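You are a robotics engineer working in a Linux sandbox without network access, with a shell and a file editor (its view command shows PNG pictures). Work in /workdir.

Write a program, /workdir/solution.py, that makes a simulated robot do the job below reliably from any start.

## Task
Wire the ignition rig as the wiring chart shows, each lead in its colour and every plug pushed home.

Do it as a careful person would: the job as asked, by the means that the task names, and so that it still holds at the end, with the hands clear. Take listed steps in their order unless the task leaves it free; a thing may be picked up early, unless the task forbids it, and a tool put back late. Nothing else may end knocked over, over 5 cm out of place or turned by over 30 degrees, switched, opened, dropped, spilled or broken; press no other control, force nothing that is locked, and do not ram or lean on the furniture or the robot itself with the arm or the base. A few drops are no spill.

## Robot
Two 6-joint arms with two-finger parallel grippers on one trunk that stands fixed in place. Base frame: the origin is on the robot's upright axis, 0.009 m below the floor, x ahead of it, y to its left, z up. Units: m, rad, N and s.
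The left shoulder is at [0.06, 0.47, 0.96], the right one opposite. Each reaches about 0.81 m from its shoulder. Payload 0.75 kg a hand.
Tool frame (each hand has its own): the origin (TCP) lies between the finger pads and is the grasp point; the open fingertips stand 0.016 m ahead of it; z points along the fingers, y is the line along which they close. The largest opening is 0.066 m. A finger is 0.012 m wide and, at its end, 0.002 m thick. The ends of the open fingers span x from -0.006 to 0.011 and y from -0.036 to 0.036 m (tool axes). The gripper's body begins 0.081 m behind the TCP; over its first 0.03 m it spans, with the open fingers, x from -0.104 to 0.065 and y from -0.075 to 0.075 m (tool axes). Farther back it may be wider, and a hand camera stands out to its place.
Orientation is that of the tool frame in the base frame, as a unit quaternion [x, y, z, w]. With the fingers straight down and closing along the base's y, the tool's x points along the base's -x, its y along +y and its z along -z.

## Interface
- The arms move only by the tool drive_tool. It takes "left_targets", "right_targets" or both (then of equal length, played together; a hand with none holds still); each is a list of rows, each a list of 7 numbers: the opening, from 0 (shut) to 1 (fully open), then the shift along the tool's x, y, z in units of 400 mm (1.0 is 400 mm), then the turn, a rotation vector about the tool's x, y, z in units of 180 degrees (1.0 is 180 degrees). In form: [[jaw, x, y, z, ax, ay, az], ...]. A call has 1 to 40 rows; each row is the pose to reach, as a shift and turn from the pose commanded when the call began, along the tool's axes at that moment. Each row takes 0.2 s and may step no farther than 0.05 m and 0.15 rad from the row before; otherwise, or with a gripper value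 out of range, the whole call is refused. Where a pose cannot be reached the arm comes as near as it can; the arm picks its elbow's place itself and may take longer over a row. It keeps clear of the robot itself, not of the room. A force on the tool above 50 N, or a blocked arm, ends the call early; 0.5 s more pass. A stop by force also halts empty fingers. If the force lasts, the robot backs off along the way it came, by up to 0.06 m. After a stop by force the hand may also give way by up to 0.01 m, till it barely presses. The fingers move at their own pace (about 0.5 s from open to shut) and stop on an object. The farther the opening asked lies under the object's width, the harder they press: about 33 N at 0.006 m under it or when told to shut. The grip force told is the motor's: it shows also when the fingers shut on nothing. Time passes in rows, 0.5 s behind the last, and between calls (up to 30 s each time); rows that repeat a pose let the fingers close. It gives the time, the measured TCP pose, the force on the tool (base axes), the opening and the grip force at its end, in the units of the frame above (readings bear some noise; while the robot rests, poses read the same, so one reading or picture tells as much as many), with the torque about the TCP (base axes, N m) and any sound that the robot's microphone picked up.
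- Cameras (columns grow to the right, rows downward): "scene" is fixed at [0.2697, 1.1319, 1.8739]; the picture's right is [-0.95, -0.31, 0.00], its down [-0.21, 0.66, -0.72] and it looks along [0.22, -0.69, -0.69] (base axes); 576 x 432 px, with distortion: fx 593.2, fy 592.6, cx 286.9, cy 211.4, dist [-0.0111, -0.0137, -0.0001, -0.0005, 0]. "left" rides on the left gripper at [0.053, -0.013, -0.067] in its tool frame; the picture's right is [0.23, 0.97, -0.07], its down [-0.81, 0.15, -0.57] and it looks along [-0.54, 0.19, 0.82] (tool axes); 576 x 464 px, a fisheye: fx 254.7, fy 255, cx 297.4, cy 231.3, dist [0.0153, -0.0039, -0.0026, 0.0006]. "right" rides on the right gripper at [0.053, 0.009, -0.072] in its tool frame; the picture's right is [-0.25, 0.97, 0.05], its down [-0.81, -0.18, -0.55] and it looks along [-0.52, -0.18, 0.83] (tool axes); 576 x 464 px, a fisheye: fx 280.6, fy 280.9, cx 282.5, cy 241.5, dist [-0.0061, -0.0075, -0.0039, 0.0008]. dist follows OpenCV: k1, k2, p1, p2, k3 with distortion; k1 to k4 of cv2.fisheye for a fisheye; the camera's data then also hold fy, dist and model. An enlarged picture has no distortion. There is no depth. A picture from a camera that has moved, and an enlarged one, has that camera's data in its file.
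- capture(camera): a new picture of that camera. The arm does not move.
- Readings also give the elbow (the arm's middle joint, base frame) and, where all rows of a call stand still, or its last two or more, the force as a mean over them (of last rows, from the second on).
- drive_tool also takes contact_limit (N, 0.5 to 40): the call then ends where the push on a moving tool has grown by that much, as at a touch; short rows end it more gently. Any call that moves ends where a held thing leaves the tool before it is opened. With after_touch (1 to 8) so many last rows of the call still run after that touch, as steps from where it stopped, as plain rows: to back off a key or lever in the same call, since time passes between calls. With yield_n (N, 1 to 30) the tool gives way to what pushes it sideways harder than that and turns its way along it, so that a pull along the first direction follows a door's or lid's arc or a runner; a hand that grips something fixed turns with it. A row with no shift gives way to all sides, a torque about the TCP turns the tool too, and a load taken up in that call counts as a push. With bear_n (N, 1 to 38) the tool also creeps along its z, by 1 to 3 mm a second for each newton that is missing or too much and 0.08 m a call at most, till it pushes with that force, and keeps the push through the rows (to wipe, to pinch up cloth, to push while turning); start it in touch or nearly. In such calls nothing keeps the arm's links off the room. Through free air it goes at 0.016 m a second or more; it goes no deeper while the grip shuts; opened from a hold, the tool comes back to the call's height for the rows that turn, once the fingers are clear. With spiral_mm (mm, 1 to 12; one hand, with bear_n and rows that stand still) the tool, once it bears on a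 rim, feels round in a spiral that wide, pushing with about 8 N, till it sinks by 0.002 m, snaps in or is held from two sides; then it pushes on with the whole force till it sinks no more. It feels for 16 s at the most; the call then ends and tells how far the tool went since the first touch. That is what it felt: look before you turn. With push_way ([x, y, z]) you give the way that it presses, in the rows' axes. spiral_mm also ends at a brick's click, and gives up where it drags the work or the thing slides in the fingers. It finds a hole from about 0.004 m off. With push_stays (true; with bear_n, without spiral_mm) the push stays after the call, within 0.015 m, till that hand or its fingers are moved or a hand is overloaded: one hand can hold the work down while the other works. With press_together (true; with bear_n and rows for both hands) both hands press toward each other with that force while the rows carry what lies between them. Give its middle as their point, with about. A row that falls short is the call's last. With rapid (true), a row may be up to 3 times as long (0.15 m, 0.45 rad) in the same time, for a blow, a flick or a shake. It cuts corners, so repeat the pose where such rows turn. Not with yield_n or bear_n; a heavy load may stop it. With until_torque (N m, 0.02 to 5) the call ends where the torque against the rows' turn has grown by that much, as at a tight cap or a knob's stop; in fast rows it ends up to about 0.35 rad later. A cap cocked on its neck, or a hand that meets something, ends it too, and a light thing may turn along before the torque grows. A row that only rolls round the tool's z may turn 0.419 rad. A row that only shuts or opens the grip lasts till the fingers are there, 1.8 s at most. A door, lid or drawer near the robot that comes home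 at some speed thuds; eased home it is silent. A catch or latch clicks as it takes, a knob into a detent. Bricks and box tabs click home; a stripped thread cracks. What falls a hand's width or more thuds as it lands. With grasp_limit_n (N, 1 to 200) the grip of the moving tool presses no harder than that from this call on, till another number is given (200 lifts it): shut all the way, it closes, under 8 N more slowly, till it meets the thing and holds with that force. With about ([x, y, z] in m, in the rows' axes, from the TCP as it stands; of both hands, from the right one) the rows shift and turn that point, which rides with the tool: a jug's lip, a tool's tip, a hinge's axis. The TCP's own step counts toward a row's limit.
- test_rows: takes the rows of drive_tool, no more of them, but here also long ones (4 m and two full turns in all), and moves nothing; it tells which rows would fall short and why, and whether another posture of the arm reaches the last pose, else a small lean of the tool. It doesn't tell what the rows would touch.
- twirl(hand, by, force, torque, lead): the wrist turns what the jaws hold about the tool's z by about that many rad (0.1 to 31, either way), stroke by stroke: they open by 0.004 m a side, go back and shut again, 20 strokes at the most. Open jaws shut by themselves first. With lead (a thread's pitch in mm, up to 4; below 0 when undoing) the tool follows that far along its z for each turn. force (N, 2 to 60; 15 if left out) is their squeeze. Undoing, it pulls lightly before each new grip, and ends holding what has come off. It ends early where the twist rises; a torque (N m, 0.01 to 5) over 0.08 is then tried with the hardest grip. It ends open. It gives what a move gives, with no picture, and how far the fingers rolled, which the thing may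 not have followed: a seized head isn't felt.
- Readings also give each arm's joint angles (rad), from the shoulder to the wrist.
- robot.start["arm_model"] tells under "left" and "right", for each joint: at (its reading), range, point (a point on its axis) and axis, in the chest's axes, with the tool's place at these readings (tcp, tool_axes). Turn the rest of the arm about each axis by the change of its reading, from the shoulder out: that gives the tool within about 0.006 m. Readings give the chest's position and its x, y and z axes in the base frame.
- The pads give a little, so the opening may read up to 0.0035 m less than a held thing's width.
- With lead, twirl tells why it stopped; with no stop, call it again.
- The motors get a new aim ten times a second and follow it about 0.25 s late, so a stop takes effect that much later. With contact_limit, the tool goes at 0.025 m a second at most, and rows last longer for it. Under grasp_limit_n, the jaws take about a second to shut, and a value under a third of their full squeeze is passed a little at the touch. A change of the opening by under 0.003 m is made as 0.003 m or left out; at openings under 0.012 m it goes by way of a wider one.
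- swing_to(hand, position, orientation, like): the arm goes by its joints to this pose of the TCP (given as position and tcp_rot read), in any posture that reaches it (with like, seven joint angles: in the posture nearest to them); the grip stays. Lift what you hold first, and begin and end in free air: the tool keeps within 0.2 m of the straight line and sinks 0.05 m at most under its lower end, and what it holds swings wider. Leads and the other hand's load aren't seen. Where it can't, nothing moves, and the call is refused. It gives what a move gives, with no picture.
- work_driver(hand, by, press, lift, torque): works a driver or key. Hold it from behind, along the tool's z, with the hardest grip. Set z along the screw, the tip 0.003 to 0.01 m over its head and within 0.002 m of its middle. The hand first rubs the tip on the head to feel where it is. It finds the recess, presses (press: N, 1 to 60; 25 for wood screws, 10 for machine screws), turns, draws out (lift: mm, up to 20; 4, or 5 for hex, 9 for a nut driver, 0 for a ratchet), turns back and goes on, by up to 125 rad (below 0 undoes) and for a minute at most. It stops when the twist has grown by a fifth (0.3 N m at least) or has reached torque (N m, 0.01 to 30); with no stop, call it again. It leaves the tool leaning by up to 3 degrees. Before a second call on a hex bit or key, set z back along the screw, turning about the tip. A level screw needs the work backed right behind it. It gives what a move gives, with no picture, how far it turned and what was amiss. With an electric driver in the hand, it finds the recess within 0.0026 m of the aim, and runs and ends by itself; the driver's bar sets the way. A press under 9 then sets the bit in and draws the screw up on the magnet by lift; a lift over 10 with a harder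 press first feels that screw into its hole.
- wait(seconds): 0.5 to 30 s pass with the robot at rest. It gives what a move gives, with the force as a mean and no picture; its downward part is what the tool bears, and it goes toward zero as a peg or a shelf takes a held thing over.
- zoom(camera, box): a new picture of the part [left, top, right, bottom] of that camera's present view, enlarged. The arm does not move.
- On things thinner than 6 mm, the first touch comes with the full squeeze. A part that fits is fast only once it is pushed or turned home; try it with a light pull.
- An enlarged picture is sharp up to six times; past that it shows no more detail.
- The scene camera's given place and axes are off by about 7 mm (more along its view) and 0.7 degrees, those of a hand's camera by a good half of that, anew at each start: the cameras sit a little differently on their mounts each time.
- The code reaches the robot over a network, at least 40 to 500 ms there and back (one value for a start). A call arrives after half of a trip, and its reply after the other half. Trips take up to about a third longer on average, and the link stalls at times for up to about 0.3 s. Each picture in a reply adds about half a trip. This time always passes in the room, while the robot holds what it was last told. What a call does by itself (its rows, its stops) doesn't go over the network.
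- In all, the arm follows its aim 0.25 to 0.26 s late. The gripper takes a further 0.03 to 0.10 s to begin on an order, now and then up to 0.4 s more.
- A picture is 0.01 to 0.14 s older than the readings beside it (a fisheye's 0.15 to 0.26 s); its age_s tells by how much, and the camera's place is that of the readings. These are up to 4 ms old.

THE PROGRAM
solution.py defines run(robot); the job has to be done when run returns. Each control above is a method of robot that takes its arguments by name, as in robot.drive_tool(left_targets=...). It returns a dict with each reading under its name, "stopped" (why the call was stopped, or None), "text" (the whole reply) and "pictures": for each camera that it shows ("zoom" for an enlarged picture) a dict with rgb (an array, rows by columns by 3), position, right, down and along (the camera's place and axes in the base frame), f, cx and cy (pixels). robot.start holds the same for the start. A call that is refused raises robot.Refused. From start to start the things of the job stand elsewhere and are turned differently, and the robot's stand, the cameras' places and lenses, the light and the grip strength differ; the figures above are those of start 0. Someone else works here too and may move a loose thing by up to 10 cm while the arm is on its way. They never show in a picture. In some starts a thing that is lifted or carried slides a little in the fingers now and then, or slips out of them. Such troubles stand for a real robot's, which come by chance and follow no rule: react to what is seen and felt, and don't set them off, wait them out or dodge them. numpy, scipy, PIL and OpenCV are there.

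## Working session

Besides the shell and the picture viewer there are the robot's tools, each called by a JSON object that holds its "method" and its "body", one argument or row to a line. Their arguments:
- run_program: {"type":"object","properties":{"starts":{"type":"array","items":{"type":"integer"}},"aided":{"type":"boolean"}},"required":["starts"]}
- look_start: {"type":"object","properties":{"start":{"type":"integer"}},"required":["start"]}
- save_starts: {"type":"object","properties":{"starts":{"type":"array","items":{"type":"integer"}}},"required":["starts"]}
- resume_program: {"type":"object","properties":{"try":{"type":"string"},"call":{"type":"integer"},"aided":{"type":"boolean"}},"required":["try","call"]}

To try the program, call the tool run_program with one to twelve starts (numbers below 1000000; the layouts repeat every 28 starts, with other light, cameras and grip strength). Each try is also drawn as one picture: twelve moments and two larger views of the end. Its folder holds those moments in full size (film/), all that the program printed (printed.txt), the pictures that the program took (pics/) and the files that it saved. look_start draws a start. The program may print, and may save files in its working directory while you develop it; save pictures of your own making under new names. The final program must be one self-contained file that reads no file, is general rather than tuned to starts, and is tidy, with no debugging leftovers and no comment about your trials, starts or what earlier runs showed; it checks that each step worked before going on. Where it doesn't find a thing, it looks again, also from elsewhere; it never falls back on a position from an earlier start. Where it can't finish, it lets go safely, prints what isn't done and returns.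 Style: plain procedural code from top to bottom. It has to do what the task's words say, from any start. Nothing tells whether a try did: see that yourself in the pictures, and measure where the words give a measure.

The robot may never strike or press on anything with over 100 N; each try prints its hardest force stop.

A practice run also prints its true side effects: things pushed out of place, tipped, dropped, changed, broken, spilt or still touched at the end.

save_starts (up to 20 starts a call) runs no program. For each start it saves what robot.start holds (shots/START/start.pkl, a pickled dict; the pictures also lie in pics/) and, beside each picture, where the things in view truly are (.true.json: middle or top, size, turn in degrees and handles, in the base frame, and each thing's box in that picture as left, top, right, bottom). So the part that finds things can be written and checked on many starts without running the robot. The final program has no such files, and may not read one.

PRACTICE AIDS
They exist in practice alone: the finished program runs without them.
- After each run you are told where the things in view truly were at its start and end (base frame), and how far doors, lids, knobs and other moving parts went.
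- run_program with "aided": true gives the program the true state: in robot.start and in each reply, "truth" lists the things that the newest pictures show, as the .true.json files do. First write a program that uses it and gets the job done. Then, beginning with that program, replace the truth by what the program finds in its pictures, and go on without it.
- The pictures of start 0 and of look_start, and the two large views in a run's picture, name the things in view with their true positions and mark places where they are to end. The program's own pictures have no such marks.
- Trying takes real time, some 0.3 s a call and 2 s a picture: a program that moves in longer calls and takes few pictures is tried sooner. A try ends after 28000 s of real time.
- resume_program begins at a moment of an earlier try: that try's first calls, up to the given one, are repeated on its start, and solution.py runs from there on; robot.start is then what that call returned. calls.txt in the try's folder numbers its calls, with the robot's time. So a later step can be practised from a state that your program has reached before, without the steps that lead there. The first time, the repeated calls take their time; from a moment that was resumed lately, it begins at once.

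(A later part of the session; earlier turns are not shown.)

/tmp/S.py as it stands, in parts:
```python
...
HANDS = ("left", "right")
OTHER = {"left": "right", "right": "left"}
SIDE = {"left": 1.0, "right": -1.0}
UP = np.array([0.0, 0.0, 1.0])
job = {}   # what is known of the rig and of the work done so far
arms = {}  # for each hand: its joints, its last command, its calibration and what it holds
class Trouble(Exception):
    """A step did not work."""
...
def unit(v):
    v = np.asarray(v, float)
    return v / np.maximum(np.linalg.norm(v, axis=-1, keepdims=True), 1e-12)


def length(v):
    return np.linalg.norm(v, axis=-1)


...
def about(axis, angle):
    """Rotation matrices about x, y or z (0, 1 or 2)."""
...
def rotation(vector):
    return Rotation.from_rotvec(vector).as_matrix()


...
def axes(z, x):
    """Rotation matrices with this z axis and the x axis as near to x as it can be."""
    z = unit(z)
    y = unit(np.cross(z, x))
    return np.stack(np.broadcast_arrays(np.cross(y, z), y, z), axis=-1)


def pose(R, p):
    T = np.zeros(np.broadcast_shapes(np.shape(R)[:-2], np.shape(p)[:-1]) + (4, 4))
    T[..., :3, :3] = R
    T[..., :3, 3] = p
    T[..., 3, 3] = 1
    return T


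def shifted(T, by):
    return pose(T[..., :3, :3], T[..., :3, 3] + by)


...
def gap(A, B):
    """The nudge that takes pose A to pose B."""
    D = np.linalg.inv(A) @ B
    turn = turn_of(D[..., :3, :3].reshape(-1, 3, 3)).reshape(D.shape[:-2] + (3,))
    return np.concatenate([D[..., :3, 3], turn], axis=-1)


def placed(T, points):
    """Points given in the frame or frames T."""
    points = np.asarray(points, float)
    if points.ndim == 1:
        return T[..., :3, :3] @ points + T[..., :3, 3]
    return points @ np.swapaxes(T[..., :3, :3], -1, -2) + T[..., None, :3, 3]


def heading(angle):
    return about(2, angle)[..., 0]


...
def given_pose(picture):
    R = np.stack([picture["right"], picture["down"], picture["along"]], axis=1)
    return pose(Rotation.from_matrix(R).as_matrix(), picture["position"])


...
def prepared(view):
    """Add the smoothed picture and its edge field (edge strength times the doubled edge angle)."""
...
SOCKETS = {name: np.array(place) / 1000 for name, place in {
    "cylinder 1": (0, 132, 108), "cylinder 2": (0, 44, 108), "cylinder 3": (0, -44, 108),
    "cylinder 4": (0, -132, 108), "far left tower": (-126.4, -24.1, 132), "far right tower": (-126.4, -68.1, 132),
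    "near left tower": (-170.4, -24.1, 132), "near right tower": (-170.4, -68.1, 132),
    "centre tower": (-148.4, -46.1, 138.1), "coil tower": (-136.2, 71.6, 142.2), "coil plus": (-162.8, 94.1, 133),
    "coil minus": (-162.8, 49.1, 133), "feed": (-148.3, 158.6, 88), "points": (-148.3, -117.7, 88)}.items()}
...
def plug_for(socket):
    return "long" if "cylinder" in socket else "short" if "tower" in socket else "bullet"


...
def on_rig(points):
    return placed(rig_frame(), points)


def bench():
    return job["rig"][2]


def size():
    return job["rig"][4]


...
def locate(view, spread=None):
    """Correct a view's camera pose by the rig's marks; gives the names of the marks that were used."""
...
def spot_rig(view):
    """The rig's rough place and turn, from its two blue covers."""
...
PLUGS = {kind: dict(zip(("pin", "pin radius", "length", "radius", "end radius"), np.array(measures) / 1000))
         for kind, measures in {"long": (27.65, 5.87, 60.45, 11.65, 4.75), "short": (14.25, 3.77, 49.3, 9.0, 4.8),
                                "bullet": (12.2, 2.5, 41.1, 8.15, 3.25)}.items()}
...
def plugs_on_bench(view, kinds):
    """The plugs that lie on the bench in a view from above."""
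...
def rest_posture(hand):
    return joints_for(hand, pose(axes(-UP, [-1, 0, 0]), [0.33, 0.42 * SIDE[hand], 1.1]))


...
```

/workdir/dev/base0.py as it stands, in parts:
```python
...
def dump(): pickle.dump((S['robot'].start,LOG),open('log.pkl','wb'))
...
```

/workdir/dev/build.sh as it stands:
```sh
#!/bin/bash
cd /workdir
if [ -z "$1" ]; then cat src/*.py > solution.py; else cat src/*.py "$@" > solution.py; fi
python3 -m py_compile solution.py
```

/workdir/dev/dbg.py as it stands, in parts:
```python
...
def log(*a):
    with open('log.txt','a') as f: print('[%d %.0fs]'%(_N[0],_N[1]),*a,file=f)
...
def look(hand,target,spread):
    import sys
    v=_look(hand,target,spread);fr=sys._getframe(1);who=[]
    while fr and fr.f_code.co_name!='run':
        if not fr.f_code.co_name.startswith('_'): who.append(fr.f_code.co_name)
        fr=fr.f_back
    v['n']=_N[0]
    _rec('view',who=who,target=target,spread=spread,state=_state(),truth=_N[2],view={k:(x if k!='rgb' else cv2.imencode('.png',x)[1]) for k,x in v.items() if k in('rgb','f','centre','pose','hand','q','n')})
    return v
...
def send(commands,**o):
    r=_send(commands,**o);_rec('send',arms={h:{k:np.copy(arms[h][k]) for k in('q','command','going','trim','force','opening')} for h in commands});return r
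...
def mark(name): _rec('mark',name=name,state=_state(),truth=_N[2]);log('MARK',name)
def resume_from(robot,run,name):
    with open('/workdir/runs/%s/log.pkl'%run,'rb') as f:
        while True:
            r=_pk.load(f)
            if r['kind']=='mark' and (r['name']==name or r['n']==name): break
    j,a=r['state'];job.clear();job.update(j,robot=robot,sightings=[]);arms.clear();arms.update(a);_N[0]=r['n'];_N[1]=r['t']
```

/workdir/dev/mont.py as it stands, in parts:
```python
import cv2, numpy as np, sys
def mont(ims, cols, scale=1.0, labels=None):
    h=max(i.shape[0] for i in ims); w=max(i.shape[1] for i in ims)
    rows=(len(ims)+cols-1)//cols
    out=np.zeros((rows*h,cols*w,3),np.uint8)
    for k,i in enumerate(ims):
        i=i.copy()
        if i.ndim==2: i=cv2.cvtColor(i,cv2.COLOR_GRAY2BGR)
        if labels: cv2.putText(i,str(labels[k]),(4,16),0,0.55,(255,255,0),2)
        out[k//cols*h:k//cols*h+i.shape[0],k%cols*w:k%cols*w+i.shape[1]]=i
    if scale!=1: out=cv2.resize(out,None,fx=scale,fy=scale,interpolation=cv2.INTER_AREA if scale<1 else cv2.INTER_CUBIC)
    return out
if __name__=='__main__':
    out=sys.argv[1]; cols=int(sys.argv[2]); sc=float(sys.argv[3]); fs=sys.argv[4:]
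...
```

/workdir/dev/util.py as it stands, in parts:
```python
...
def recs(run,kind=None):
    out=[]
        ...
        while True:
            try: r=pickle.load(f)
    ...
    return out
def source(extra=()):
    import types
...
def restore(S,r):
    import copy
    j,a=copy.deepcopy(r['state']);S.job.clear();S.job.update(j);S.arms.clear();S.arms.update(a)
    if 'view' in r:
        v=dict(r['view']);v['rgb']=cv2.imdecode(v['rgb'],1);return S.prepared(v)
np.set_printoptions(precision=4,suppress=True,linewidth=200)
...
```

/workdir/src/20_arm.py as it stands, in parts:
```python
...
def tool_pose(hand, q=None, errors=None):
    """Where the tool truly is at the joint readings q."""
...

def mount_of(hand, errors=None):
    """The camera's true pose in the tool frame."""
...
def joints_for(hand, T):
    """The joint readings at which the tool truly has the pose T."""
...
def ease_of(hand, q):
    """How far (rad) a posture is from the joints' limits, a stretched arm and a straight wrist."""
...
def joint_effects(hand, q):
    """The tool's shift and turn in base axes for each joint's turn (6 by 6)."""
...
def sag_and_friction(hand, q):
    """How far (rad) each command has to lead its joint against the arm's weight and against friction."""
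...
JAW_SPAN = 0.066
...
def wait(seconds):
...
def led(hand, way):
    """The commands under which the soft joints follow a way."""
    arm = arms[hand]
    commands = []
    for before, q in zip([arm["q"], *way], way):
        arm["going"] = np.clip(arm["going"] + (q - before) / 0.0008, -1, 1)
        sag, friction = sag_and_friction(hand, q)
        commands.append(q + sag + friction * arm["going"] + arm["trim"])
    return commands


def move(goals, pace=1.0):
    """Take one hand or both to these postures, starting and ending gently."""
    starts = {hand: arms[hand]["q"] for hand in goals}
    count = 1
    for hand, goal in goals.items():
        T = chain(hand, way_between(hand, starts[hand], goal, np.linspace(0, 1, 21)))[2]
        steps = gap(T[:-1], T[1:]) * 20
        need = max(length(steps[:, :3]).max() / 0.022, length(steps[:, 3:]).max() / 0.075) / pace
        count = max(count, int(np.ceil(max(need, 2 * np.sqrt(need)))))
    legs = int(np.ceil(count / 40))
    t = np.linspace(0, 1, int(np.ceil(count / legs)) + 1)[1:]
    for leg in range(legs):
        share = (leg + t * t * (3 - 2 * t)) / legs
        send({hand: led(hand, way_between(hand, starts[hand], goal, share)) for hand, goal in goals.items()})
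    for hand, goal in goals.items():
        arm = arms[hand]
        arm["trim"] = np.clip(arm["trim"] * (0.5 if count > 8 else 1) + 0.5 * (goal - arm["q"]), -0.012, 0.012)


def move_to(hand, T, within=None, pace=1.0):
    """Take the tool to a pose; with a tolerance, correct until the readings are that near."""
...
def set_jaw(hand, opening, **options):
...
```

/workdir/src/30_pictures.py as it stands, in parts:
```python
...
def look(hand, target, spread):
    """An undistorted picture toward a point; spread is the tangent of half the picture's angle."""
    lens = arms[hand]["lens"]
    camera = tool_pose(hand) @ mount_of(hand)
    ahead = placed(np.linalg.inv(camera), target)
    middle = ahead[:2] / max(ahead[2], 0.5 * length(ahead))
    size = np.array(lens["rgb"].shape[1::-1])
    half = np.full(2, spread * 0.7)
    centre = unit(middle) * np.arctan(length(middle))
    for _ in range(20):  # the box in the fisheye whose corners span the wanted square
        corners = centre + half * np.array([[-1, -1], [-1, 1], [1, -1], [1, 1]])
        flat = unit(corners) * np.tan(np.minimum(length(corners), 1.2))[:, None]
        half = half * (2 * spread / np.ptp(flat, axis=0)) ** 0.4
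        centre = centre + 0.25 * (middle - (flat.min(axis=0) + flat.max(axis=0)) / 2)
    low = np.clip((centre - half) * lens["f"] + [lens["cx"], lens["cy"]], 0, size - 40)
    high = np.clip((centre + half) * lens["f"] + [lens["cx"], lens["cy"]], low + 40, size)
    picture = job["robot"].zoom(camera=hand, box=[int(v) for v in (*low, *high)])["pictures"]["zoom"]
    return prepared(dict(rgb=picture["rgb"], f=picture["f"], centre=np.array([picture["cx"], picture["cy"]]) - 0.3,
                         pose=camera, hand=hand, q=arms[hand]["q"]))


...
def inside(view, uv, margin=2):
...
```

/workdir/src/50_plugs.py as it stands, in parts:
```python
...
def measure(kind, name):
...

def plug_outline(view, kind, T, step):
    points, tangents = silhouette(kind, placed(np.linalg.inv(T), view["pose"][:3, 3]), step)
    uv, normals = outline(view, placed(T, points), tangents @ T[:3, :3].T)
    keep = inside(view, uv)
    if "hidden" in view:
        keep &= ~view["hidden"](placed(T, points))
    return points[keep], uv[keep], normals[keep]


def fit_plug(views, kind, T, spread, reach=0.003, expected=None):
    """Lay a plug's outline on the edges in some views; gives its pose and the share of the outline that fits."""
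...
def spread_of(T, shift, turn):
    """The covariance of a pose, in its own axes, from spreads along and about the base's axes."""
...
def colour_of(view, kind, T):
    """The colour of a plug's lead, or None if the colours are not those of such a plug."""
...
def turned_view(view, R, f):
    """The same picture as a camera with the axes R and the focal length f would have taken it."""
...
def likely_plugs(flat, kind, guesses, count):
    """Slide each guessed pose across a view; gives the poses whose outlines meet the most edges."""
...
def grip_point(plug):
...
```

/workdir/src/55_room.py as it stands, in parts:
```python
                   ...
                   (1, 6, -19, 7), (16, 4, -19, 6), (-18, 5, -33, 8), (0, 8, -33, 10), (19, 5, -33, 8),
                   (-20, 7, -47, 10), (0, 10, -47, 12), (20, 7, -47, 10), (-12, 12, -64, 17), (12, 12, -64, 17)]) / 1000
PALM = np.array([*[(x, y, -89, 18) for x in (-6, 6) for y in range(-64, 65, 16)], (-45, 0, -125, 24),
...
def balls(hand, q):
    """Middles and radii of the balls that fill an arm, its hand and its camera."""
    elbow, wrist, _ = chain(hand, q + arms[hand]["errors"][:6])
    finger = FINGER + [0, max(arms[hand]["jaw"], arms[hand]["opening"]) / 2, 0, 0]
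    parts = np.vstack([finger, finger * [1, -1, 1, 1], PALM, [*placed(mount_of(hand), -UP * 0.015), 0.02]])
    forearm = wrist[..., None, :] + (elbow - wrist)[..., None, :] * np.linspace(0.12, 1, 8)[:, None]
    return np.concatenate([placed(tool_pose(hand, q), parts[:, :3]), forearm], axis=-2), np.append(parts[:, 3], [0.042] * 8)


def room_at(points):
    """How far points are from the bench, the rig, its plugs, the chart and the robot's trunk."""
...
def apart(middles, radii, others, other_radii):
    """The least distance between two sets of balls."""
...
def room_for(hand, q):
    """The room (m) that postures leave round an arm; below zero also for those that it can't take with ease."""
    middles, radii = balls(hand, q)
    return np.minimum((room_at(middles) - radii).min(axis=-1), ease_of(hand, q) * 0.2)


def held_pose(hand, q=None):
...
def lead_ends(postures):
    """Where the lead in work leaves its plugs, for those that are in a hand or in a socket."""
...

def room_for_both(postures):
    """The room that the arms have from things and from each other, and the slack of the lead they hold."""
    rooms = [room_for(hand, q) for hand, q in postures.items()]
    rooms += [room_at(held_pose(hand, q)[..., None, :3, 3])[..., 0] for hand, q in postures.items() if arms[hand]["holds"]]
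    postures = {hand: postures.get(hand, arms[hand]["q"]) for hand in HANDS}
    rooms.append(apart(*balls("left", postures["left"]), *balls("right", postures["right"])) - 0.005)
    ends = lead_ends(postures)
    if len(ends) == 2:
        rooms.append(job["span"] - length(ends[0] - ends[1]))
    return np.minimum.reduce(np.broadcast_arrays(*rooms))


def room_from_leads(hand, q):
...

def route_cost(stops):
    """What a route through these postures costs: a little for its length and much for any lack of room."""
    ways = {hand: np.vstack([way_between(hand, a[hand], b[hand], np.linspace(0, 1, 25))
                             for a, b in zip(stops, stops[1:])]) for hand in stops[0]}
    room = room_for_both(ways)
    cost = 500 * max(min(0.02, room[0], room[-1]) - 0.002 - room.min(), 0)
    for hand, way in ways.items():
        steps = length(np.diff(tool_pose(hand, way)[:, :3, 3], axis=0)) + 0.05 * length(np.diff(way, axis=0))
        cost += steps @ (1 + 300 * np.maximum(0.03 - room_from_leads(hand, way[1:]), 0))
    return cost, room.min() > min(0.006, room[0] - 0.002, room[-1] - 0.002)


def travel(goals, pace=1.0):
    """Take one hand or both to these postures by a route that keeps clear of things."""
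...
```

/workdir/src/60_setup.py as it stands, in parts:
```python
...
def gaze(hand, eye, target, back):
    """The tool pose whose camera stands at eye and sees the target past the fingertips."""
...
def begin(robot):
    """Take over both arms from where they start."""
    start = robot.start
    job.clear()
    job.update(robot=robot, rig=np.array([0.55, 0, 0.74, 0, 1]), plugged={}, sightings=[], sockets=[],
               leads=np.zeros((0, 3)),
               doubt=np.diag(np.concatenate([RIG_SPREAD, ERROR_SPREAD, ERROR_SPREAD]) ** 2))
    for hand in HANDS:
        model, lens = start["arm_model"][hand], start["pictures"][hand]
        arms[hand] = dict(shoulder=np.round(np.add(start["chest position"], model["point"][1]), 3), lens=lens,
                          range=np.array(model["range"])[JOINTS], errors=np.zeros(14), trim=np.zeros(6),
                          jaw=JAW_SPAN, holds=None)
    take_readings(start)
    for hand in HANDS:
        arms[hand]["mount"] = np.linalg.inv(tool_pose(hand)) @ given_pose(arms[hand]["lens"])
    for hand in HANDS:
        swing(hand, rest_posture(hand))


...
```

```bash
cd /workdir
python3 - <<'EOF'
p='src/20_arm.py';s=open(p).read()
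s=s.replace('''        commands.append(q + sag + friction * arm["going"] + arm["trim"])
''','''        commands.append(q + sag + arm["trim"][0] + (friction + arm["trim"][1]) * arm["going"])
''')
s=s.replace('''        arm["trim"] = np.clip(arm["trim"] * (0.5 if count > 8 else 1) + 0.5 * (goal - arm["q"]), -0.012, 0.012)
''','''        short = np.clip(goal - arm["q"], -0.006, 0.006)
        arm["trim"] = np.clip(arm["trim"] * 0.97 + [0.25 * short, 0.2 * short * arm["going"]], -0.007, 0.007)
''')
open(p,'w').write(s)
p='src/60_setup.py';s=open(p).read()
s=s.replace("trim=np.zeros(6)","trim=np.zeros((2, 6))")
open(p,'w').write(s)
p='src/55_room.py';s=open(p).read()
s=s.replace("-UP * 0.015), 0.02]","-UP * 0.013), 0.017]").replace("(-20, 7, -47, 10), (0, 10, -47, 12), (20, 7, -47, 10), (-12, 12, -64, 17), (12, 12, -64, 17)","(-21, 8, -47, 11), (0, 10, -47, 13), (21, 8, -47, 11), (-14, 10, -63, 18), (14, 10, -63, 18)")
s=s.replace('''        cost += steps @ (1 + 300 * np.maximum(0.03 - room_from_leads(hand, way[1:]), 0))
''','''        cost += steps @ (1 + 300 * np.maximum(0.03 - room_from_leads(hand, way[1:]), 0))
        if arms[hand]["holds"] and len(lead_ends(dict.fromkeys(HANDS))) == 1:
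            cost += steps @ (100 * np.maximum(0.06 - room_below(hand, way[1:]), 0))
''')
s=s.replace('''def route_cost(stops):''','''def hanging_place(hand, q=None):
    """About where a lead's free plug hangs."""
    T = held_pose(hand, q)
    out = -T[..., :3, 2] * (0.05 if arms[hand]["holds"]["kind"] == "bullet" else 0.11)
    return placed(T, -UP * 0.03) + out * [1, 1, 0.5] - UP * (job["span"] + 0.01)


def room_below(hand, q):
    """The room that the rig and its leads leave round a lead that hangs from a hand."""
    points = hanging_place(hand, q)[..., None, :] + UP * np.arange(-0.03, 0.2, 0.05)[:, None]
    points[..., 2] = np.maximum(points[..., 2], bench() + 0.08)
    return np.minimum(room_at(points).min(axis=-1), apart(points, np.zeros(5), job["leads"], 0))


def route_cost(stops):''')
s+='''def merits(hand, poses, least):
    """Postures for choices (first axis) of several stages (second axis), and how good each choice is."""
    q = joints_for(hand, poses)
    ease = ease_of(hand, q).min(axis=1)
    merit = np.full(len(q), -np.inf)
    able = (ease > 0) & (np.ptp(q, axis=1).max(axis=1) < 1.5)
    if able.any():
        room = (room_for(hand, q[able]) - least).min(axis=1)
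        merit[able] = np.where(room > 0, 3 * room / (np.abs(room) + 0.005) + np.minimum(ease[able], 0.35) * 4
                               + 40 * np.minimum(room_from_leads(hand, q[able]), 0.03).mean(axis=1)
                               - 0.1 * length(q[able, 0] - arms[hand]["q"]), -np.inf)
    return q, merit


def from_other_arm(hand, q):
    """What it takes from the merit of some choices that they come near the other arm."""
    room = apart(*balls(hand, q), *balls(OTHER[hand], arms[OTHER[hand]]["q"])).min(axis=1)
    return np.where(room > 0.015, 60 * np.minimum(room - 0.04, 0), -np.inf)


def best_of(merit, what):
    if not np.isfinite(merit).any():
        raise Trouble("there is no room to " + what)
    return merit.argmax()


'''
s=s.replace('''    """The room (m) that postures leave round an arm; below zero also for those that it can't take with ease."""
    middles, radii = balls(hand, q)
    return np.minimum((room_at(middles) - radii).min(axis=-1), ease_of(hand, q) * 0.2)''','''    middles, radii = balls(hand, q)
    return (room_at(middles) - radii).min(axis=-1)''')
open(p,'w').write(s)
p='src/50_plugs.py';s=open(p).read()
s=s.replace('''    keep = inside(view, uv)
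    if "hidden" in view:
        keep &= ~view["hidden"](placed(T, points))
''','''    keep = inside(view, uv) & ~behind_fingers(view, placed(T, points))
''')
s=s.replace('''def plug_outline(view''','''def behind_fingers(view, points):
    """Which points the fingers of the hand that took a view hide from it."""
    mount = mount_of(view["hand"])
    rays = placed(mount @ np.linalg.inv(view["pose"]), points) - mount[:3, 3]
    share = (np.sign(rays[:, 1]) * (view["opening"] / 2 + 0.0005) - mount[1, 3]) / (rays[:, 1] + 1e-12)
    x, _, z = (mount[:3, 3] + rays * share[:, None]).T
    return (share > 0) & (share < 1) & (z < 0.017) & (np.abs(x - 0.002) < 0.016 - 0.37 * z)


def plug_outline(view''')
s+='''def plug_in_air(view, kind, colour, near):
    """The plug that hangs near a place, or None."""
    eye = view["pose"][:3, 3]
    R = axes((near - eye) * [1, 1, 0], UP)
    flat = turned_view(view, R, min((near - eye) @ R[:, 2] / 0.0014, view["f"]))
    ways = [unit(R @ [-1, aside, away]) for aside in np.tan(np.radians(np.arange(-50, 51, 10))) for away in (-0.5, 0, 0.5)]
    guesses = [pose(axes(way, R[:, 2]), eye + (near - eye) * 1.13 ** k + way * 0.025) for way in ways for k in range(-4, 4)]
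    plugs = []
    for T in likely_plugs(flat, kind, guesses, 12):
        T, fit = fit_plug([view], kind, T, spread_of(T, 0.03, 0.3))
        if fit > 0.55 and colour_of(view, kind, T) == colour and not in_socket(T) and T[2, 3] > bench() + 0.05:
            plugs.append(dict(kind=kind, colour=colour, pose=T, fit=fit))
    return max(plugs, key=lambda plug: plug["fit"], default=None)


def seat_of(socket):
    """The pose of a plug that is home in a socket."""
    return pose(axes(-UP, [1, 0, 0]), on_rig(SOCKETS[socket]) - UP * measure(plug_for(socket), "pin"))


def in_socket(T):
    return any(length(T[:3, 3] - seat_of(socket)[:3, 3]) < 0.03 for socket in job["plugged"])


def fit_thoroughly(view, kind, T, spread, reach, leans=(0, -0.12, 0.12)):
    """Fit a plug from several leans toward the camera, which one view tells least well."""
    middle = placed(T, -UP * 0.025)
    across = unit(np.cross(T[:3, 2], middle - view["pose"][:3, 3]))
    starts = [pose(R, middle - R @ middle) @ T for R in rotation(np.outer(leans, across))]
    found, _ = max((fit_plug([view], kind, start, spread, reach, T) for start in starts), key=lambda item: item[1])
    return fit_plug([view], kind, found, spread, 0.001, T)


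'''
open(p,'w').write(s)
p='src/30_pictures.py';s=open(p).read()
s=s.replace('''pose=camera, hand=hand, q=arms[hand]["q"]))''','''pose=camera, hand=hand, q=arms[hand]["q"], opening=arms[hand]["opening"]))''')
open(p,'w').write(s)
p='dev/dbg.py';s=open(p).read()
s=s.replace("'hand','q','n')","'hand','q','n','opening')")
open(p,'w').write(s)
p='dev/util.py';s=open(p).read()
s=s.replace("v=dict(r['view']);","v=dict(r['view']);v.setdefault('opening',a[v['hand']]['opening']);")
open(p,'w').write(s)
EOF
cat > src/70_handling.py <<'EOF'
# ---------------------------------------------------------------- taking up a lead

GRIP_ANGLE = np.radians(47)  # between the fingers and the pin of a plug that is held for plugging in
TURNS = np.radians(np.arange(0, 360, 7.5))
SPANS = {"red": 0.25, "blue": 0.2, "yellow": 0.21, "green": 0.21}  # about how far a lead reaches from plug to plug


def plug_in_hand(kind, angle, ahead=0.004, proud=0.0176):
    """The pose in the tool frame of a plug between the pads, at an angle to the fingers."""
    way = about(1, angle)[..., 2]
    return pose(axes(way, [0, 1, 0]), [0.0025, 0, ahead] + way * (measure(kind, "pin") + proud))


def tool_round(T, held, turn):
    """The tool pose that brings a held plug to the pose T, turned about the plug's axis."""
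    return T @ pose(about(2, turn), np.zeros(3)) @ np.linalg.inv(held)


def backed(T, by):
    return shifted(T, -T[..., :3, 2] * by)


def watch(hand, target, away, above, bearing=None):
    """Take a hand's camera to a free place at some distance from a target."""
    options = [(eye, back) for turn in TURNS[::2] for scale in (1, 0.8)
               for eye in [target + (UP * above - heading(turn) * away) * scale]
               for back in (-heading(turn + twist) for twist in (0, -0.6, 0.6))]
    eyes, backs = map(np.array, zip(*options))
    q, merit = merits(hand, gaze(hand, eyes, target, backs)[:, None], 0.025)
    merit += 10 * length(eyes - target) + from_other_arm(hand, q)
    if bearing is not None:
        merit += 3 * unit((target - eyes) * [1, 1, 0]) @ bearing
    travel({hand: q[best_of(merit, "look"), 0]})


def close_on(hand, kind, T):
    """Shut the hand on the plug at T and make sure by sight that it holds it."""
    held = np.linalg.inv(tool_pose(hand)) @ T
    set_jaw(hand, 0.0)
    arms[hand]["holds"] = dict(kind=kind, pose=held)
    check_hold(hand)


def check_hold(hand):
    """See how the plug sits in the hand now."""
    holds = arms[hand]["holds"]
    if arms[hand]["opening"] < 1.2 * measure(holds["kind"], "radius"):
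        arms[hand]["holds"] = None
        raise Trouble("the %s hand does not hold its plug" % hand)
    tool = tool_pose(hand)
    level = pose(axes(holds["pose"][:3, 2] * [1, 0, 1], [0, 1, 0]), holds["pose"][:3, 3] * [1, 0, 1])
    view = look(hand, placed(tool @ level, -UP * 0.02), 0.5)
    spread = spread_of(level, (0.005, 0.001, 0.005), (0.03, 0.2, 0.03))
    T, fit = fit_thoroughly(view, holds["kind"], tool @ level, spread, 0.003)
    if fit < 0.6:
        T, fit = fit_thoroughly(view, holds["kind"], tool @ level, spread * 4, 0.009, np.arange(-4, 5) * 0.12)
    if fit < 0.35:
        raise Trouble("the plug in the %s hand is not seen" % hand)
    held = np.linalg.inv(tool) @ T
    holds["pose"] = pose(axes(held[:3, 2], [0, 1, 0]), held[:3, 3])
    return fit


def grasps_on_bench(plug):
    """Tool poses that take a lying plug, with the fingertips just off the bench."""
    way = plug["pose"][:3, 2]
    T = pose(axes(way, np.cross(way, UP)), plug["pose"][:3, 3])
    poses = np.array([tool_round(T, plug_in_hand(plug["kind"], sign * angle, 0.008, 0.012), roll + (sign < 0) * np.pi)
                      for sign in (1, -1) for angle in np.radians(np.arange(54, 127, 9)) for roll in (0, -0.2, 0.2)])
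    half = measure(plug["kind"], "radius") + 0.007
    tips = placed(poses, [(x, y, 0.016) for x in (-0.006, 0.011) for y in (-half, half)])
    return backed(poses, np.maximum(bench() + 0.0012 - tips[..., 2].min(axis=1), 0)[:, None] / -poses[:, 2:3, 2])


def grasp_merits(hand, plug, others):
    """Postures above and at each grasp of a lying plug, and how good each grasp is."""
    grasps = grasps_on_bench(plug)
    q, merit = merits(hand, np.stack([shifted(grasps, UP * 0.05), shifted(grasps, UP * 0.012), grasps], axis=1),
                      np.array([0.008, 0.003, -0.006]))
    near = [placed(other["pose"], -UP * back) for other in others if other is not plug for back in (0.01, 0.025, 0.04)]
    crowding = apart(*balls(hand, q[:, 2]), np.reshape(near, (-1, 3)), 0.01)
    depth = 0.016 - placed(np.linalg.inv(grasps), grip_point(plug))[:, 2]
    return q, merit + 150 * np.minimum(crowding, 0.004) + 300 * depth - 3 * np.abs(grasps[:, 2, 1])


def pick_up(hand, plug, others):
    """Take a plug from the bench."""
    kind = plug["kind"]
    set_jaw(hand, 2 * measure(kind, "radius") + 0.014)
    q, merit = grasp_merits(hand, plug, others)
    choice = best_of(merit, "take a plug from the bench")
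    travel({hand: q[choice, 0]})
    for height, reach in ((0.018, 0.008), (0, 0.003)):
        view = look(hand, grip_point(plug), 0.45)
        T, fit = fit_plug([view], kind, plug["pose"], spread_of(plug["pose"], (0.01, 0.01, 0.002), 0.1), reach)
        if fit < 0.5 or colour_of(view, kind, T) != plug["colour"]:
            raise Trouble("a plug is no longer where it was seen")
        plug = dict(plug, pose=T)
        move_to(hand, shifted(grasps_on_bench(plug)[choice], UP * height), within=0.002, pace=0.4)
    close_on(hand, kind, plug["pose"])
    move_to(hand, shifted(tool_pose(hand), UP * 0.05), pace=0.5)


def hang_postures(hand):
    """Postures that let the held lead hang before the rig, and how good each is."""
    spot = on_rig([-0.27, 0, 0]) + UP * 0.2
    spot -= heading(job["rig"][3] + np.pi / 2) * spot[1]
    out = np.arctan2(*(spot - arms[hand]["shoulder"])[1::-1])
    R = np.array([about(2, out + yaw) @ about(1, np.pi / 2 + pitch) @ about(2, roll) for yaw in (-0.6, -0.3, 0, 0.3, 0.6)
                  for pitch in (0.1, 0.35, 0.6, 0.85) for roll in TURNS[::3]])
    T = pose(R, spot + UP * 0.25)
    for _ in range(2):
        T = shifted(T, spot - hanging_place(hand, joints_for(hand, T)))
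    q, merit = merits(hand, T[:, None], 0.03)
    return q[:, 0], merit + 3 * held_pose(hand, q[:, 0])[:, 2, 2]


def hold_up(hand):
    q, merit = hang_postures(hand)
    travel({hand: q[best_of(merit, "hold a lead up")]}, 0.7)


def at_rest(hand, plug, reach):
    """Watch a hanging plug until it is still; gives it as it then hangs."""
    moves = []
    for _ in range(14):
        far = length(grip_point(plug) - (tool_pose(hand) @ mount_of(hand))[:3, 3])
        view = look(hand, grip_point(plug), (0.035 + reach) / far)
        T, fit = fit_thoroughly(view, plug["kind"], plug["pose"], spread_of(plug["pose"], reach, 0.2), reach)
        found = dict(plug, pose=T) if fit > 0.55 else plug_in_air(view, plug["kind"], plug["colour"], grip_point(plug))
        moves.append(length(grip_point(found) - grip_point(plug)) if found else 1.0)
        plug = found or plug
        if len(moves) > 1 and moves[-1] < 0.012 * far:
            return plug
        if moves[-4:] == [1.0] * 4:
            break
        wait(0.5 if len(moves) % 2 else 1.5)
    raise Trouble("the hanging plug is not seen at rest")


def take_hanging(hand, kind, colour):
    """Take the plug that hangs from the other hand, with the grip that suits plugging in."""
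    holder = OTHER[hand]
    set_jaw(hand, JAW_SPAN)
    near = hanging_place(holder)
    out = np.arctan2(*(near - arms[hand]["shoulder"])[1::-1])
    for turn, above in ((0.3, 0.1), (0.7, 0.14), (-0.3, 0.06)):
        watch(hand, near, 0.28, above, heading(out + turn * SIDE[hand]))
        wait(2)
        check_hold(holder)
        plug = plug_in_air(look(hand, near, 0.6), kind, colour, near)
        if plug:
            break
    else:
        raise Trouble("the hanging plug is not seen")
    plug = at_rest(hand, plug, 0.015)
    job["span"] = length(placed(plug["pose"], -UP * measure(kind, "length")) - lead_ends(dict.fromkeys(HANDS))[0])
    held = plug_in_hand(kind, GRIP_ANGLE)
    grasps = tool_round(plug["pose"], held, TURNS)
    q, merit = merits(hand, np.stack([backed(grasps, 0.07), grasps], axis=1), 0.012)
    toward = unit(held_pose(holder)[:3, 3] - plug["pose"][:3, 3]) + plug["pose"][:3, 2]
    choice = best_of(merit + from_other_arm(hand, q) + 3 * grasps[:, :3, 2] @ toward
                     + 3 * grasps[:, :3, 2] @ tool_pose(hand)[:3, 2], "take the hanging plug")
    travel({hand: q[choice, 0]}, 0.7)
    set_jaw(hand, 2 * measure(kind, "radius") + 0.024)
    for reach in (0.012, 0.004, 0.004, 0.004):
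        plug = at_rest(hand, plug, reach)
        grasp = pose(axes(plug["pose"][:3, 2], grasps[choice, :3, 1]), plug["pose"][:3, 3]) @ np.linalg.inv(held)
        miss = gap(tool_pose(hand), grasp)
        if length(miss[:3]) < 0.0025 and length(miss[3:]) < 0.07:
            break
        move_to(hand, grasp, within=0.0015, pace=0.4)
    set_jaw(hand, 2 * measure(kind, "radius") + 0.005)
    close_on(hand, kind, plug["pose"])


def let_hang(hand):
    """Raise the other hand's plug and lower this hand's, then let it hang."""
    holder = OTHER[hand]
    q, merit = hang_postures(holder)
    high = q[best_of(merit, "hold a lead up")]
    place = hanging_place(holder, high)
    out = np.arctan2(*(place - arms[hand]["shoulder"])[1::-1])
    poses = np.array([pose(about(2, out + yaw) @ about(1, np.pi / 2 + pitch) @ about(2, roll),
                           place + UP * rise - heading(out) * 0.04) for yaw in (-0.7, -0.35, 0, 0.35, 0.7)
                      for pitch in (0.1, 0.4, 0.7, 1.0) for roll in TURNS[::6] for rise in (0.04, 0.08)])
    q, merit = merits(hand, np.stack([poses, backed(poses, 0.08)], axis=1), 0.02)
    room = room_for_both({hand: q[:, 0], holder: high})
    merit += np.where(room > 0.012, 60 * np.minimum(room, 0.03), -np.inf) - 5 * held_pose(hand, q[:, 0])[:, 2, 2]
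    low, clear = q[best_of(merit, "turn a lead over")]
    travel({hand: low, holder: high}, 0.7)
    check_hold(holder)
    arms[hand]["holds"] = None
    set_jaw(hand, JAW_SPAN)
    move({hand: clear}, 0.5)


EOF
cat > src/80_plugging.py <<'EOF'
# ---------------------------------------------------------------- plugging in

STIFFNESS = np.array([43, 265, 227, 10, 37, 10])  # of the joints, N m / rad


def over_socket(hand, socket, turn, height):
    """The tool pose that has the held plug's tip upright at a height over a socket's mouth."""
    mouth = pose(seat_of(socket)[:3, :3], on_rig(SOCKETS[socket]) + UP * height)
    return tool_round(mouth, arms[hand]["holds"]["pose"], turn)


def ways_in(hand, socket):
    """For each turn about a socket the postures before it, over it, at home and drawn back, and their merit."""
    over = over_socket(hand, socket, TURNS, 0.008)
    home = over_socket(hand, socket, TURNS, -measure(plug_for(socket), "pin"))
    poses = np.stack([shifted(backed(over, 0.04), UP * 0.02), over, home, backed(home, 0.03), backed(home, 0.07)], axis=1)
    return merits(hand, poses, np.array([0.008, 0.002, -0.001, 0.002, 0.008]))


def bring_both(first, second):
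    """Bring the first hand before its socket, and the second near enough for the lead to reach."""
    (hand, socket), (other, other_socket) = first, second
    q, merit = ways_in(hand, socket)
    turns = TURNS[np.argsort(-ways_in(other, other_socket)[1])[:12:3]]
    over = over_socket(other, other_socket, turns, 0.05)
    waiting = np.concatenate([shifted(over, [x, y, z]) for x in (-0.09, -0.04, 0, 0.04) for y in (-0.06, 0, 0.06)
                              for z in (0, 0.05, 0.1)])
    other_q, other_merit = merits(other, waiting[:, None], 0.015)
    other_q, other_merit = other_q[np.isfinite(other_merit)], other_merit[np.isfinite(other_merit)]
    choices = np.argsort(-merit)[:8]
    rooms = np.array([np.minimum(room_for_both({hand: q[k, [0, 2, 4]], other: other_q}, [other]).min(axis=1), 0.035)
                      for k in choices])
    total = np.where(rooms > 0.008, merit[choices, None] + 0.5 * other_merit + 100 * rooms, -np.inf)
    k, j = np.unravel_index(best_of(total, "bring a lead to the rig"), total.shape)
    travel({hand: q[choices[k], 0], other: other_q[j, 0]}, 0.7)
    return TURNS[choices[k]]


def mouth_by_sight(hand, socket):
    """Where a socket's mouth is by the hand's own readings, as its camera sees the rig now."""
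    mouth = on_rig(SOCKETS[socket])
    view = look(hand, mouth, 0.7)
    assumed = view["pose"]
    marks = locate(view)
    return placed(assumed @ np.linalg.inv(view["pose"]), mouth), marks


def steer(hand, socket, turn, mouth, height, pace=0.3):
    move_to(hand, shifted(over_socket(hand, socket, turn, height), mouth - on_rig(SOCKETS[socket])), pace=pace)
    return held_pose(hand)[:3, 3] - mouth


def bear(hand, socket, turn, mouth, force):
    """Press the held plug straight down with about this force; gives where its tip then is from the mouth."""
    arm = arms[hand]
    tip = held_pose(hand)[:3, 3]
    T = shifted(over_socket(hand, socket, turn, tip[2] - mouth[2]), mouth - on_rig(SOCKETS[socket]))
    q, deeper = joints_for(hand, shifted(T, -UP * [[0], [0.002]]))
    load = np.concatenate([-UP, np.cross(tip - tool_pose(hand)[:3, 3], -UP)]) * force
    arm["going"] = np.clip((deeper - q) / 0.0008, -1, 1)
    sag, friction = sag_and_friction(hand, q)
    goal = deeper + sag + arm["trim"][0] + friction * arm["going"] + joint_effects(hand, q).T @ load / STIFFNESS
    send({hand: [arm["command"] + (goal - arm["command"]) * share for share in (0.35, 0.7, 1, 1)]})
    return held_pose(hand)[:3, 3] - mouth


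def find_hole(hand, socket, turn):
    """Set the pin's tip into the socket's mouth; gives where the mouth is by the hand's readings."""
    mouth = on_rig(SOCKETS[socket])
    for attempt in range(8):
        steer(hand, socket, turn, mouth, 0.008)
        check_hold(hand)
        mouth, _ = mouth_by_sight(hand, socket)
        mouth = mouth + heading(attempt * 2.4) * 0.0015 * (attempt > 1)
        for height in (0.005, 0.0035, 0.0025, 0.002, 0.0015, 0.0012, 0.001):
            if length(steer(hand, socket, turn, mouth, height)[:2]) < 0.0007 and height < 0.004:
                break
        tip = steer(hand, socket, turn, mouth, -0.003)
        if tip[2] > -0.0018:
            tip = bear(hand, socket, turn, mouth, 1.5)
        if tip[2] < -0.0018 and length(tip[:2]) < 0.003:
            return mouth + tip * [1, 1, 0]
    raise Trouble("the hole of the %s was not found" % socket)


def push_home(hand, socket, turn, mouth):
    pin = measure(plug_for(socket), "pin")
    force, height = 3, 0
    for _ in range(25):
        before, height = height, bear(hand, socket, turn, mouth, force)[2]
        if before - height < 0.001:
            if force > 25:
                break
            force += 3
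    check_hold(hand)
    bear(hand, socket, turn, mouth, 0)


def plug_in(hand, socket, turn):
    mouth = find_hole(hand, socket, turn)
    push_home(hand, socket, turn, mouth)
    set_jaw(hand, arms[hand]["opening"] + 0.009)
    arms[hand]["holds"] = None
    job["plugged"][socket] = True
    move_to(hand, backed(tool_pose(hand), 0.03), pace=0.3)
    look(hand, on_rig(SOCKETS[socket]), 0.5)
    move_to(hand, backed(tool_pose(hand), 0.04), pace=0.5)


EOF
python3 - <<'EOF'
p='/workdir/src/55_room.py';s=open(p).read()
s=s.replace('''def room_for_both(postures):''','''def room_for_both(postures, hands=None):''')
s=s.replace('''    rooms = [room_for(hand, q) for hand, q in postures.items()]
    rooms += [room_at(held_pose(hand, q)[..., None, :3, 3])[..., 0] for hand, q in postures.items() if arms[hand]["holds"]]
''','''    hands = hands or list(postures)
    rooms = [room_for(hand, postures[hand]) for hand in hands]
    rooms += [room_at(held_pose(hand, postures[hand])[..., None, :3, 3])[..., 0] for hand in hands if arms[hand]["holds"]]
''')
open(p,'w').write(s)
EOF
cat > dev/feas.py <<'EOF'
import sys,time;sys.path.insert(0,'dev')
from util import *
S=source()
r=[r for r in recs('010','mark')][0];restore(S,r);S.job.update(sockets=[],leads=np.zeros((0,3)),span=.25)
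L={'1':(('left','cylinder 1'),('right','far left tower')),'2':(('left','cylinder 2'),('right','near left tower')),'3':(('right','cylinder 3'),('left','far right tower')),'4':(('right','cylinder 4'),('left','near right tower')),'b':(('right','centre tower'),('left','coil tower')),'g':(('left','coil minus'),('right','points')),'y':(('right','coil plus'),('left','feed'))}
rng=np.random.default_rng(0)
for order in sys.argv[1:]:
    out={}
    for k in range(40):
        S.job['rig']=np.array([rng.choice([.57,.62]),rng.choice([-.12,0,.12]),.74,rng.choice([-.26,0,.26]),rng.choice([.92,1.06])]);S.job['plugged']={}
        for c in order:
            for h,s in L[c]:
                kind=S.plug_for(s);S.arms[h].update(jaw=0,opening=2*S.measure(kind,'radius')+.004,holds=dict(kind=kind,pose=S.plug_in_hand(kind,S.GRIP_ANGLE)))
                q,m=S.ways_in(h,s);n=np.isfinite(m).sum();z=S.tool_pose(h,q[m.argmax(),2])[:3,2]
                out.setdefault(s,[]).append((n,S.room_for(h,q[m.argmax()]).min()*1000,np.degrees(np.arctan2(z[1],z[0])-S.job['rig'][3])));S.job['plugged'][s]=1
    print(order)
    for s,o in out.items(): o=np.array(o);print('  %-17s'%s,'n min/med',o[:,0].min(),np.median(o[:,0]),'zero',(o[:,0]==0).sum(),'room',o[o[:,0]>0,1].min().round(1),np.median(o[:,1]).round(1),'az',np.percentile(o[:,2],[5,25,50,75,95]).round())
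EOF
python3 dev/feas.py 13b24gy 213b4gy
```

```text
13b24gy
  cylinder 1        n min/med 7.0 15.0 zero 0 room 6.8 6.8 az [-38. -17.  -0.   7.  30.]
  far left tower    n min/med 0.0 16.0 zero 2 room 5.2 5.3 az [-25.  -7.   7.  30.  75.]
  cylinder 3        n min/med 0.0 8.0 zero 12 room 6.8 7.2 az [-105.  -75.   45.   54.   83.]
  far right tower   n min/med 0.0 6.0 zero 11 room 0.3 5.2 az [-105.  -90.  -30.  -15.    7.]
  centre tower      n min/med 4.0 12.0 zero 0 room 1.5 4.0 az [-38. -37. -15.  30.  45.]
  coil tower        n min/med 11.0 18.5 zero 0 room 5.2 5.2 az [-45. -24.  -7.   7.  30.]
  cylinder 2        n min/med 0.0 8.0 zero 9 room 6.8 6.8 az [-105.  -77.  -52.  -37.    0.]
  near left tower   n min/med 1.0 9.0 zero 0 room 1.2 5.1 az [-38. -30. -19.  30.  52.]
  cylinder 4        n min/med 0.0 12.0 zero 2 room 6.8 7.2 az [-48.  -0.  30.  53.  68.]
  near right tower  n min/med 0.0 6.0 zero 8 room -0.2 3.4 az [-105.  -45.  -30.   17.   45.]
  coil minus        n min/med 5.0 11.0 zero 0 room 4.7 4.7 az [-52. -30.  -7.  22.  37.]
  points            n min/med 11.0 15.0 zero 0 room 4.7 4.7 az [-0.  6. 49. 75. 98.]
  coil plus         n min/med 0.0 6.0 zero 12 room 2.7 4.7 az [-91. -75.   8.  30.  38.]
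  feed              n min/med 15.0 19.0 zero 0 room 4.7 4.7 az [-45.  -7.   7.  15.  23.]
213b4gy
  cylinder 2        n min/med 0.0 13.0 zero 12 room 6.8 6.8 az [-105.  -75.  -30.    2.   15.]
  near left tower   n min/med 6.0 16.0 zero 0 room 5.2 5.3 az [-22.   8.  22.  37.  75.]
  cylinder 1        n min/med 0.0 16.0 zero 2 room 6.8 7.2 az [-54. -17.   0.  30.  30.]
  far left tower    n min/med 0.0 10.0 zero 2 room 5.2 5.3 az [-61.  60.  75.  92. 105.]
  cylinder 3        n min/med 0.0 8.0 zero 17 room 6.8 7.2 az [-105.  -90.   -0.   62.   82.]
  far right tower   n min/med 0.0 7.0 zero 11 room 0.2 5.2 az [-105.  -75.   -0.    0.    7.]
  centre tower      n min/med 3.0 6.5 zero 0 room -0.1 1.5 az [-45.  30.  41.  53.  71.]
  coil tower        n min/med 12.0 18.5 zero 0 room 5.2 5.3 az [-45. -15.  -7.  15.  30.]
  cylinder 4        n min/med 0.0 13.0 zero 3 room 6.8 7.2 az [-105.   -0.   15.   38.   60.]
  near right tower  n min/med 0.0 8.0 zero 7 room -0.2 4.9 az [-105.  -38.  -30.   30.   45.]
  coil minus        n min/med 5.0 13.0 zero 0 room 3.6 4.7 az [-52. -19.   7.  22.  37.]
  points            n min/med 11.0 15.0 zero 0 room 4.7 4.7 az [ -0.  13.  37.  75. 105.]
  coil plus         n min/med 0.0 1.0 zero 18 room 2.7 4.7 az [-105.  -75.  -15.   30.   45.]
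  feed              n min/med 14.0 18.0 zero 0 room 4.7 4.7 az [-45. -30.  11.  15.  23.]
```

```bash
cd /workdir && cat > dev/rigs.py <<'EOF'
import sys,time,json;sys.path.insert(0,'dev')
from util import *
S=source();out={}
for k in list(range(32))+[56,57,84,85]:
    st=pickle.load(open(f'shots/{k}/start.pkl','rb'));p=st['pictures']['scene']
    S.job.update(rig=np.array([.55,0,.74,0,1]),plugged={})
    v=S.prepared(dict(rgb=p['rgb'],f=p['f'],centre=np.array([p['cx'],p['cy']]),pose=S.given_pose(p)))
    rig=S.spot_rig(v);T=[t for f in glob.glob(f'shots/{k}/**/*.true.json',recursive=True) for t in (lambda j:j if isinstance(j,list) else j['things'])(json.load(open(f)))]
    rig[4]=np.mean([t['size'][2] for t in T if t['name'].startswith('long')])/.0605;out[k]=rig
    print(k,rig[[0,1,3,4]].round(2),end=' | ')
pickle.dump(out,open('dev/rigs.pkl','wb'))
EOF
python3 dev/rigs.py | tr -s ' '
```

```text
0 [ 0.59 0. -0.28 0.99] | 1 [0.6 0.11 0.14 0.98] | 2 [ 0.59 -0.07 -0.17 0.99] | 3 [0.58 0.1 0.14 1.06] | 4 [0.58 0.11 0.03 1.01] | 5 [ 0.53 -0.02 -0.21 1.01] | 6 [0.55 0.04 0.17 1.04] | 7 [ 0.57 -0.1 -0.24 0.93] | 8 [ 0.56 -0.07 -0.17 0.98] | 9 [ 0.55 -0.01 0.21 0.91] | 10 [ 0.56 -0.13 -0.14 1.04] | 11 [ 0.53 -0.06 0.17 0.98] | 12 [ 0.6 -0.04 0.1 1.04] | 13 [ 0.57 -0.04 -0.07 0.93] | 14 [ 0.59 -0. 0.14 0.99] | 15 [ 0.58 -0.04 0.14 1.02] | 16 [0.49 0.08 0.07 0.94] | 17 [ 0.55 -0.09 0.03 1.04] | 18 [0.58 0.07 0.1 1.06] | 19 [0.55 0.07 0.03 1.02] | 20 [ 0.59 0. -0.21 0.99] | 21 [ 0.52 -0.01 -0.17 0.96] | 22 [0.55 0.25 0.21 1.04] | 23 [ 0.59 -0.11 -0.17 1.06] | 24 [ 0.57 -0.03 -0.14 0.98] | 25 [ 0.57 -0.03 -0.07 0.94] | 26 [ 0.61 -0.16 -0.1 0.96] | 27 [ 0.59 -0.07 -0.24 0.93] | 28 [ 0.58 -0.02 -0.24 0.99] | 29 [0.62 0.09 0.1 0.98] | 30 [ 0.6 -0.09 -0.17 0.99] | 31 [0.59 0.12 0.14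 1.06] | 56 [ 0.58 -0.02 -0.28 0.99] | 57 [0.59 0.13 0.1 0.98] | 84 [ 0.6 -0.01 -0.24 0.99] | 85 [0.59 0.1 0.14 0.98] | 
```

```bash
cd /workdir
cat > src/90_main.py <<'EOF'
# ---------------------------------------------------------------- the job

WIRING = [("red", "cylinder 1", "far left tower"), ("red", "cylinder 3", "far right tower"),
          ("blue", "centre tower", "coil tower"), ("red", "cylinder 2", "near left tower"),
          ("red", "cylinder 4", "near right tower"), ("green", "coil minus", "points"), ("yellow", "coil plus", "feed")]
BESIDE_RIG = [(-0.08, 0.33), (-0.24, 0.33), (-0.29, 0.06), (0.03, 0.33), (-0.14, 0.48), (-0.29, -0.1), (-0.3, 0.45)]


def find_lead(colour, wanted):
    """Look round the rig for a plug of a lead that one of the hands can take: gives hand, plug and plugs near it."""
    first = {"red": 0, "blue": 2}.get(colour, 1)
    places = [(n != first, n, hand != job["sides"][colour], hand) for n in range(len(BESIDE_RIG)) for hand in HANDS]
    for _, n, _, hand in sorted(places, key=lambda place: place[0] * (place[1] + 1) + 4 * place[2]):
        target = on_rig([BESIDE_RIG[n][0], BESIDE_RIG[n][1] * SIDE[hand], 0])
        set_jaw(hand, JAW_SPAN)
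        watch(hand, target, 0.05, 0.33)
        plugs = plugs_on_bench(look(hand, target, 0.7), PLUGS)
        set_jaw(hand, 2 * measure(wanted[hand], "radius") + 0.014)
        rated = [(grasp_merits(hand, plug, plugs)[1].max(), plug) for plug in plugs
                 if plug["colour"] == colour and plug["kind"] == wanted[hand]]
        merit, plug = max(rated, key=lambda item: item[0], default=(-np.inf, None))
        if np.isfinite(merit):
            return hand, plug, plugs
    raise Trouble("no %s lead was found" % colour)


def wire(colour, ends):
    wanted = {hand: plug_for(socket) for hand, socket in ends}
    job.update(span=SPANS[colour] * size(), sockets=[socket for _, socket in ends])
    hand, plug, others = find_lead(colour, wanted)
    pick_up(hand, plug, others)
    hold_up(hand)
    take_hanging(OTHER[hand], wanted[OTHER[hand]], colour)
    let_hang(hand)
    take_hanging(hand, wanted[hand], colour)
    plug_in(*ends[0], bring_both(*ends))
    travel({ends[0][0]: rest_posture(ends[0][0])})
    hand, socket = ends[1]
    q, merit = ways_in(hand, socket)
    choice = best_of(merit, "reach the " + socket)
    travel({hand: q[choice, 0]}, 0.6)
    plug_in(hand, socket, TURNS[choice])
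    travel({hand: rest_posture(hand)})


EOF
cat > dev/e8.py <<'EOF'
def run(robot):
    resume_from(robot,'010_start18','cal');job.update(sockets=[],leads=np.zeros((0,3)),sides=dict(red='left'))
    for h in HANDS: arms[h]['trim']=np.zeros((2,6))
    wire('red',(('left','cylinder 1'),('right','far left tower')))
EOF
cat >> dev/dbg.py <<'EOF'
def _trace(name,after=None,before=None):
    f=globals().get(name)
    if f is None: return
    def _w(*a,**k):
        if before: before(*a,**k)
        r=f(*a,**k)
        if after: after(r,*a,**k)
        return r
    globals()[name]=_w
def _mm(v): return ' '.join('%.1f'%x for x in np.ravel(v)*1000)
def _f(v): return ' '.join('%.1f'%x for x in np.ravel(v))
for _n in('find_lead','pick_up','hold_up','take_hanging','let_hang','bring_both','plug_in','push_home','hand_over','wire','lay_down','pull_out','check_all'):
    _trace(_n,before=lambda *a,_n=_n,**k:mark(_n+' '+' '.join(x for x in a if isinstance(x,str))))
def _held(r,h):
    H=arms[h]['holds']['pose'];log(' hold',h,'fit %.2f'%r,_mm(H[:3,3]),'phi %.1f'%np.degrees(np.arctan2(H[0,2],H[2,2])),'open',_mm(arms[h]['opening']))
_trace('check_hold',_held)
_trace('steer',lambda r,h,s,t,m,z,*a,**k:log('  steer',_mm(z),'->',_mm(r),'F',_f(arms[h]['force'])))
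_trace('bear',lambda r,h,s,t,m,z,*a,**k:log('  bear',z,'->',_mm(r),'F',_f(arms[h]['force']),'tilt',_f(np.degrees(held_pose(h)[:2,2]))))
_trace('mouth_by_sight',lambda r,h,s:log('  mouth',_mm(r[0]-on_rig(SOCKETS[s])),len(r[1]),s in r[1]))
_trace('at_rest',lambda r,*a:log('  rest',r['pose'][:3,3],r['pose'][:3,2].round(2)))
_trace('plugs_on_bench',lambda r,*a:log('  seen',[(p['colour'],p['kind'],round(float(p['fit']),2)) for p in r]))
EOF
dev/build.sh dev/e8.py dev/dbg.py
```

```text
(no output)
```

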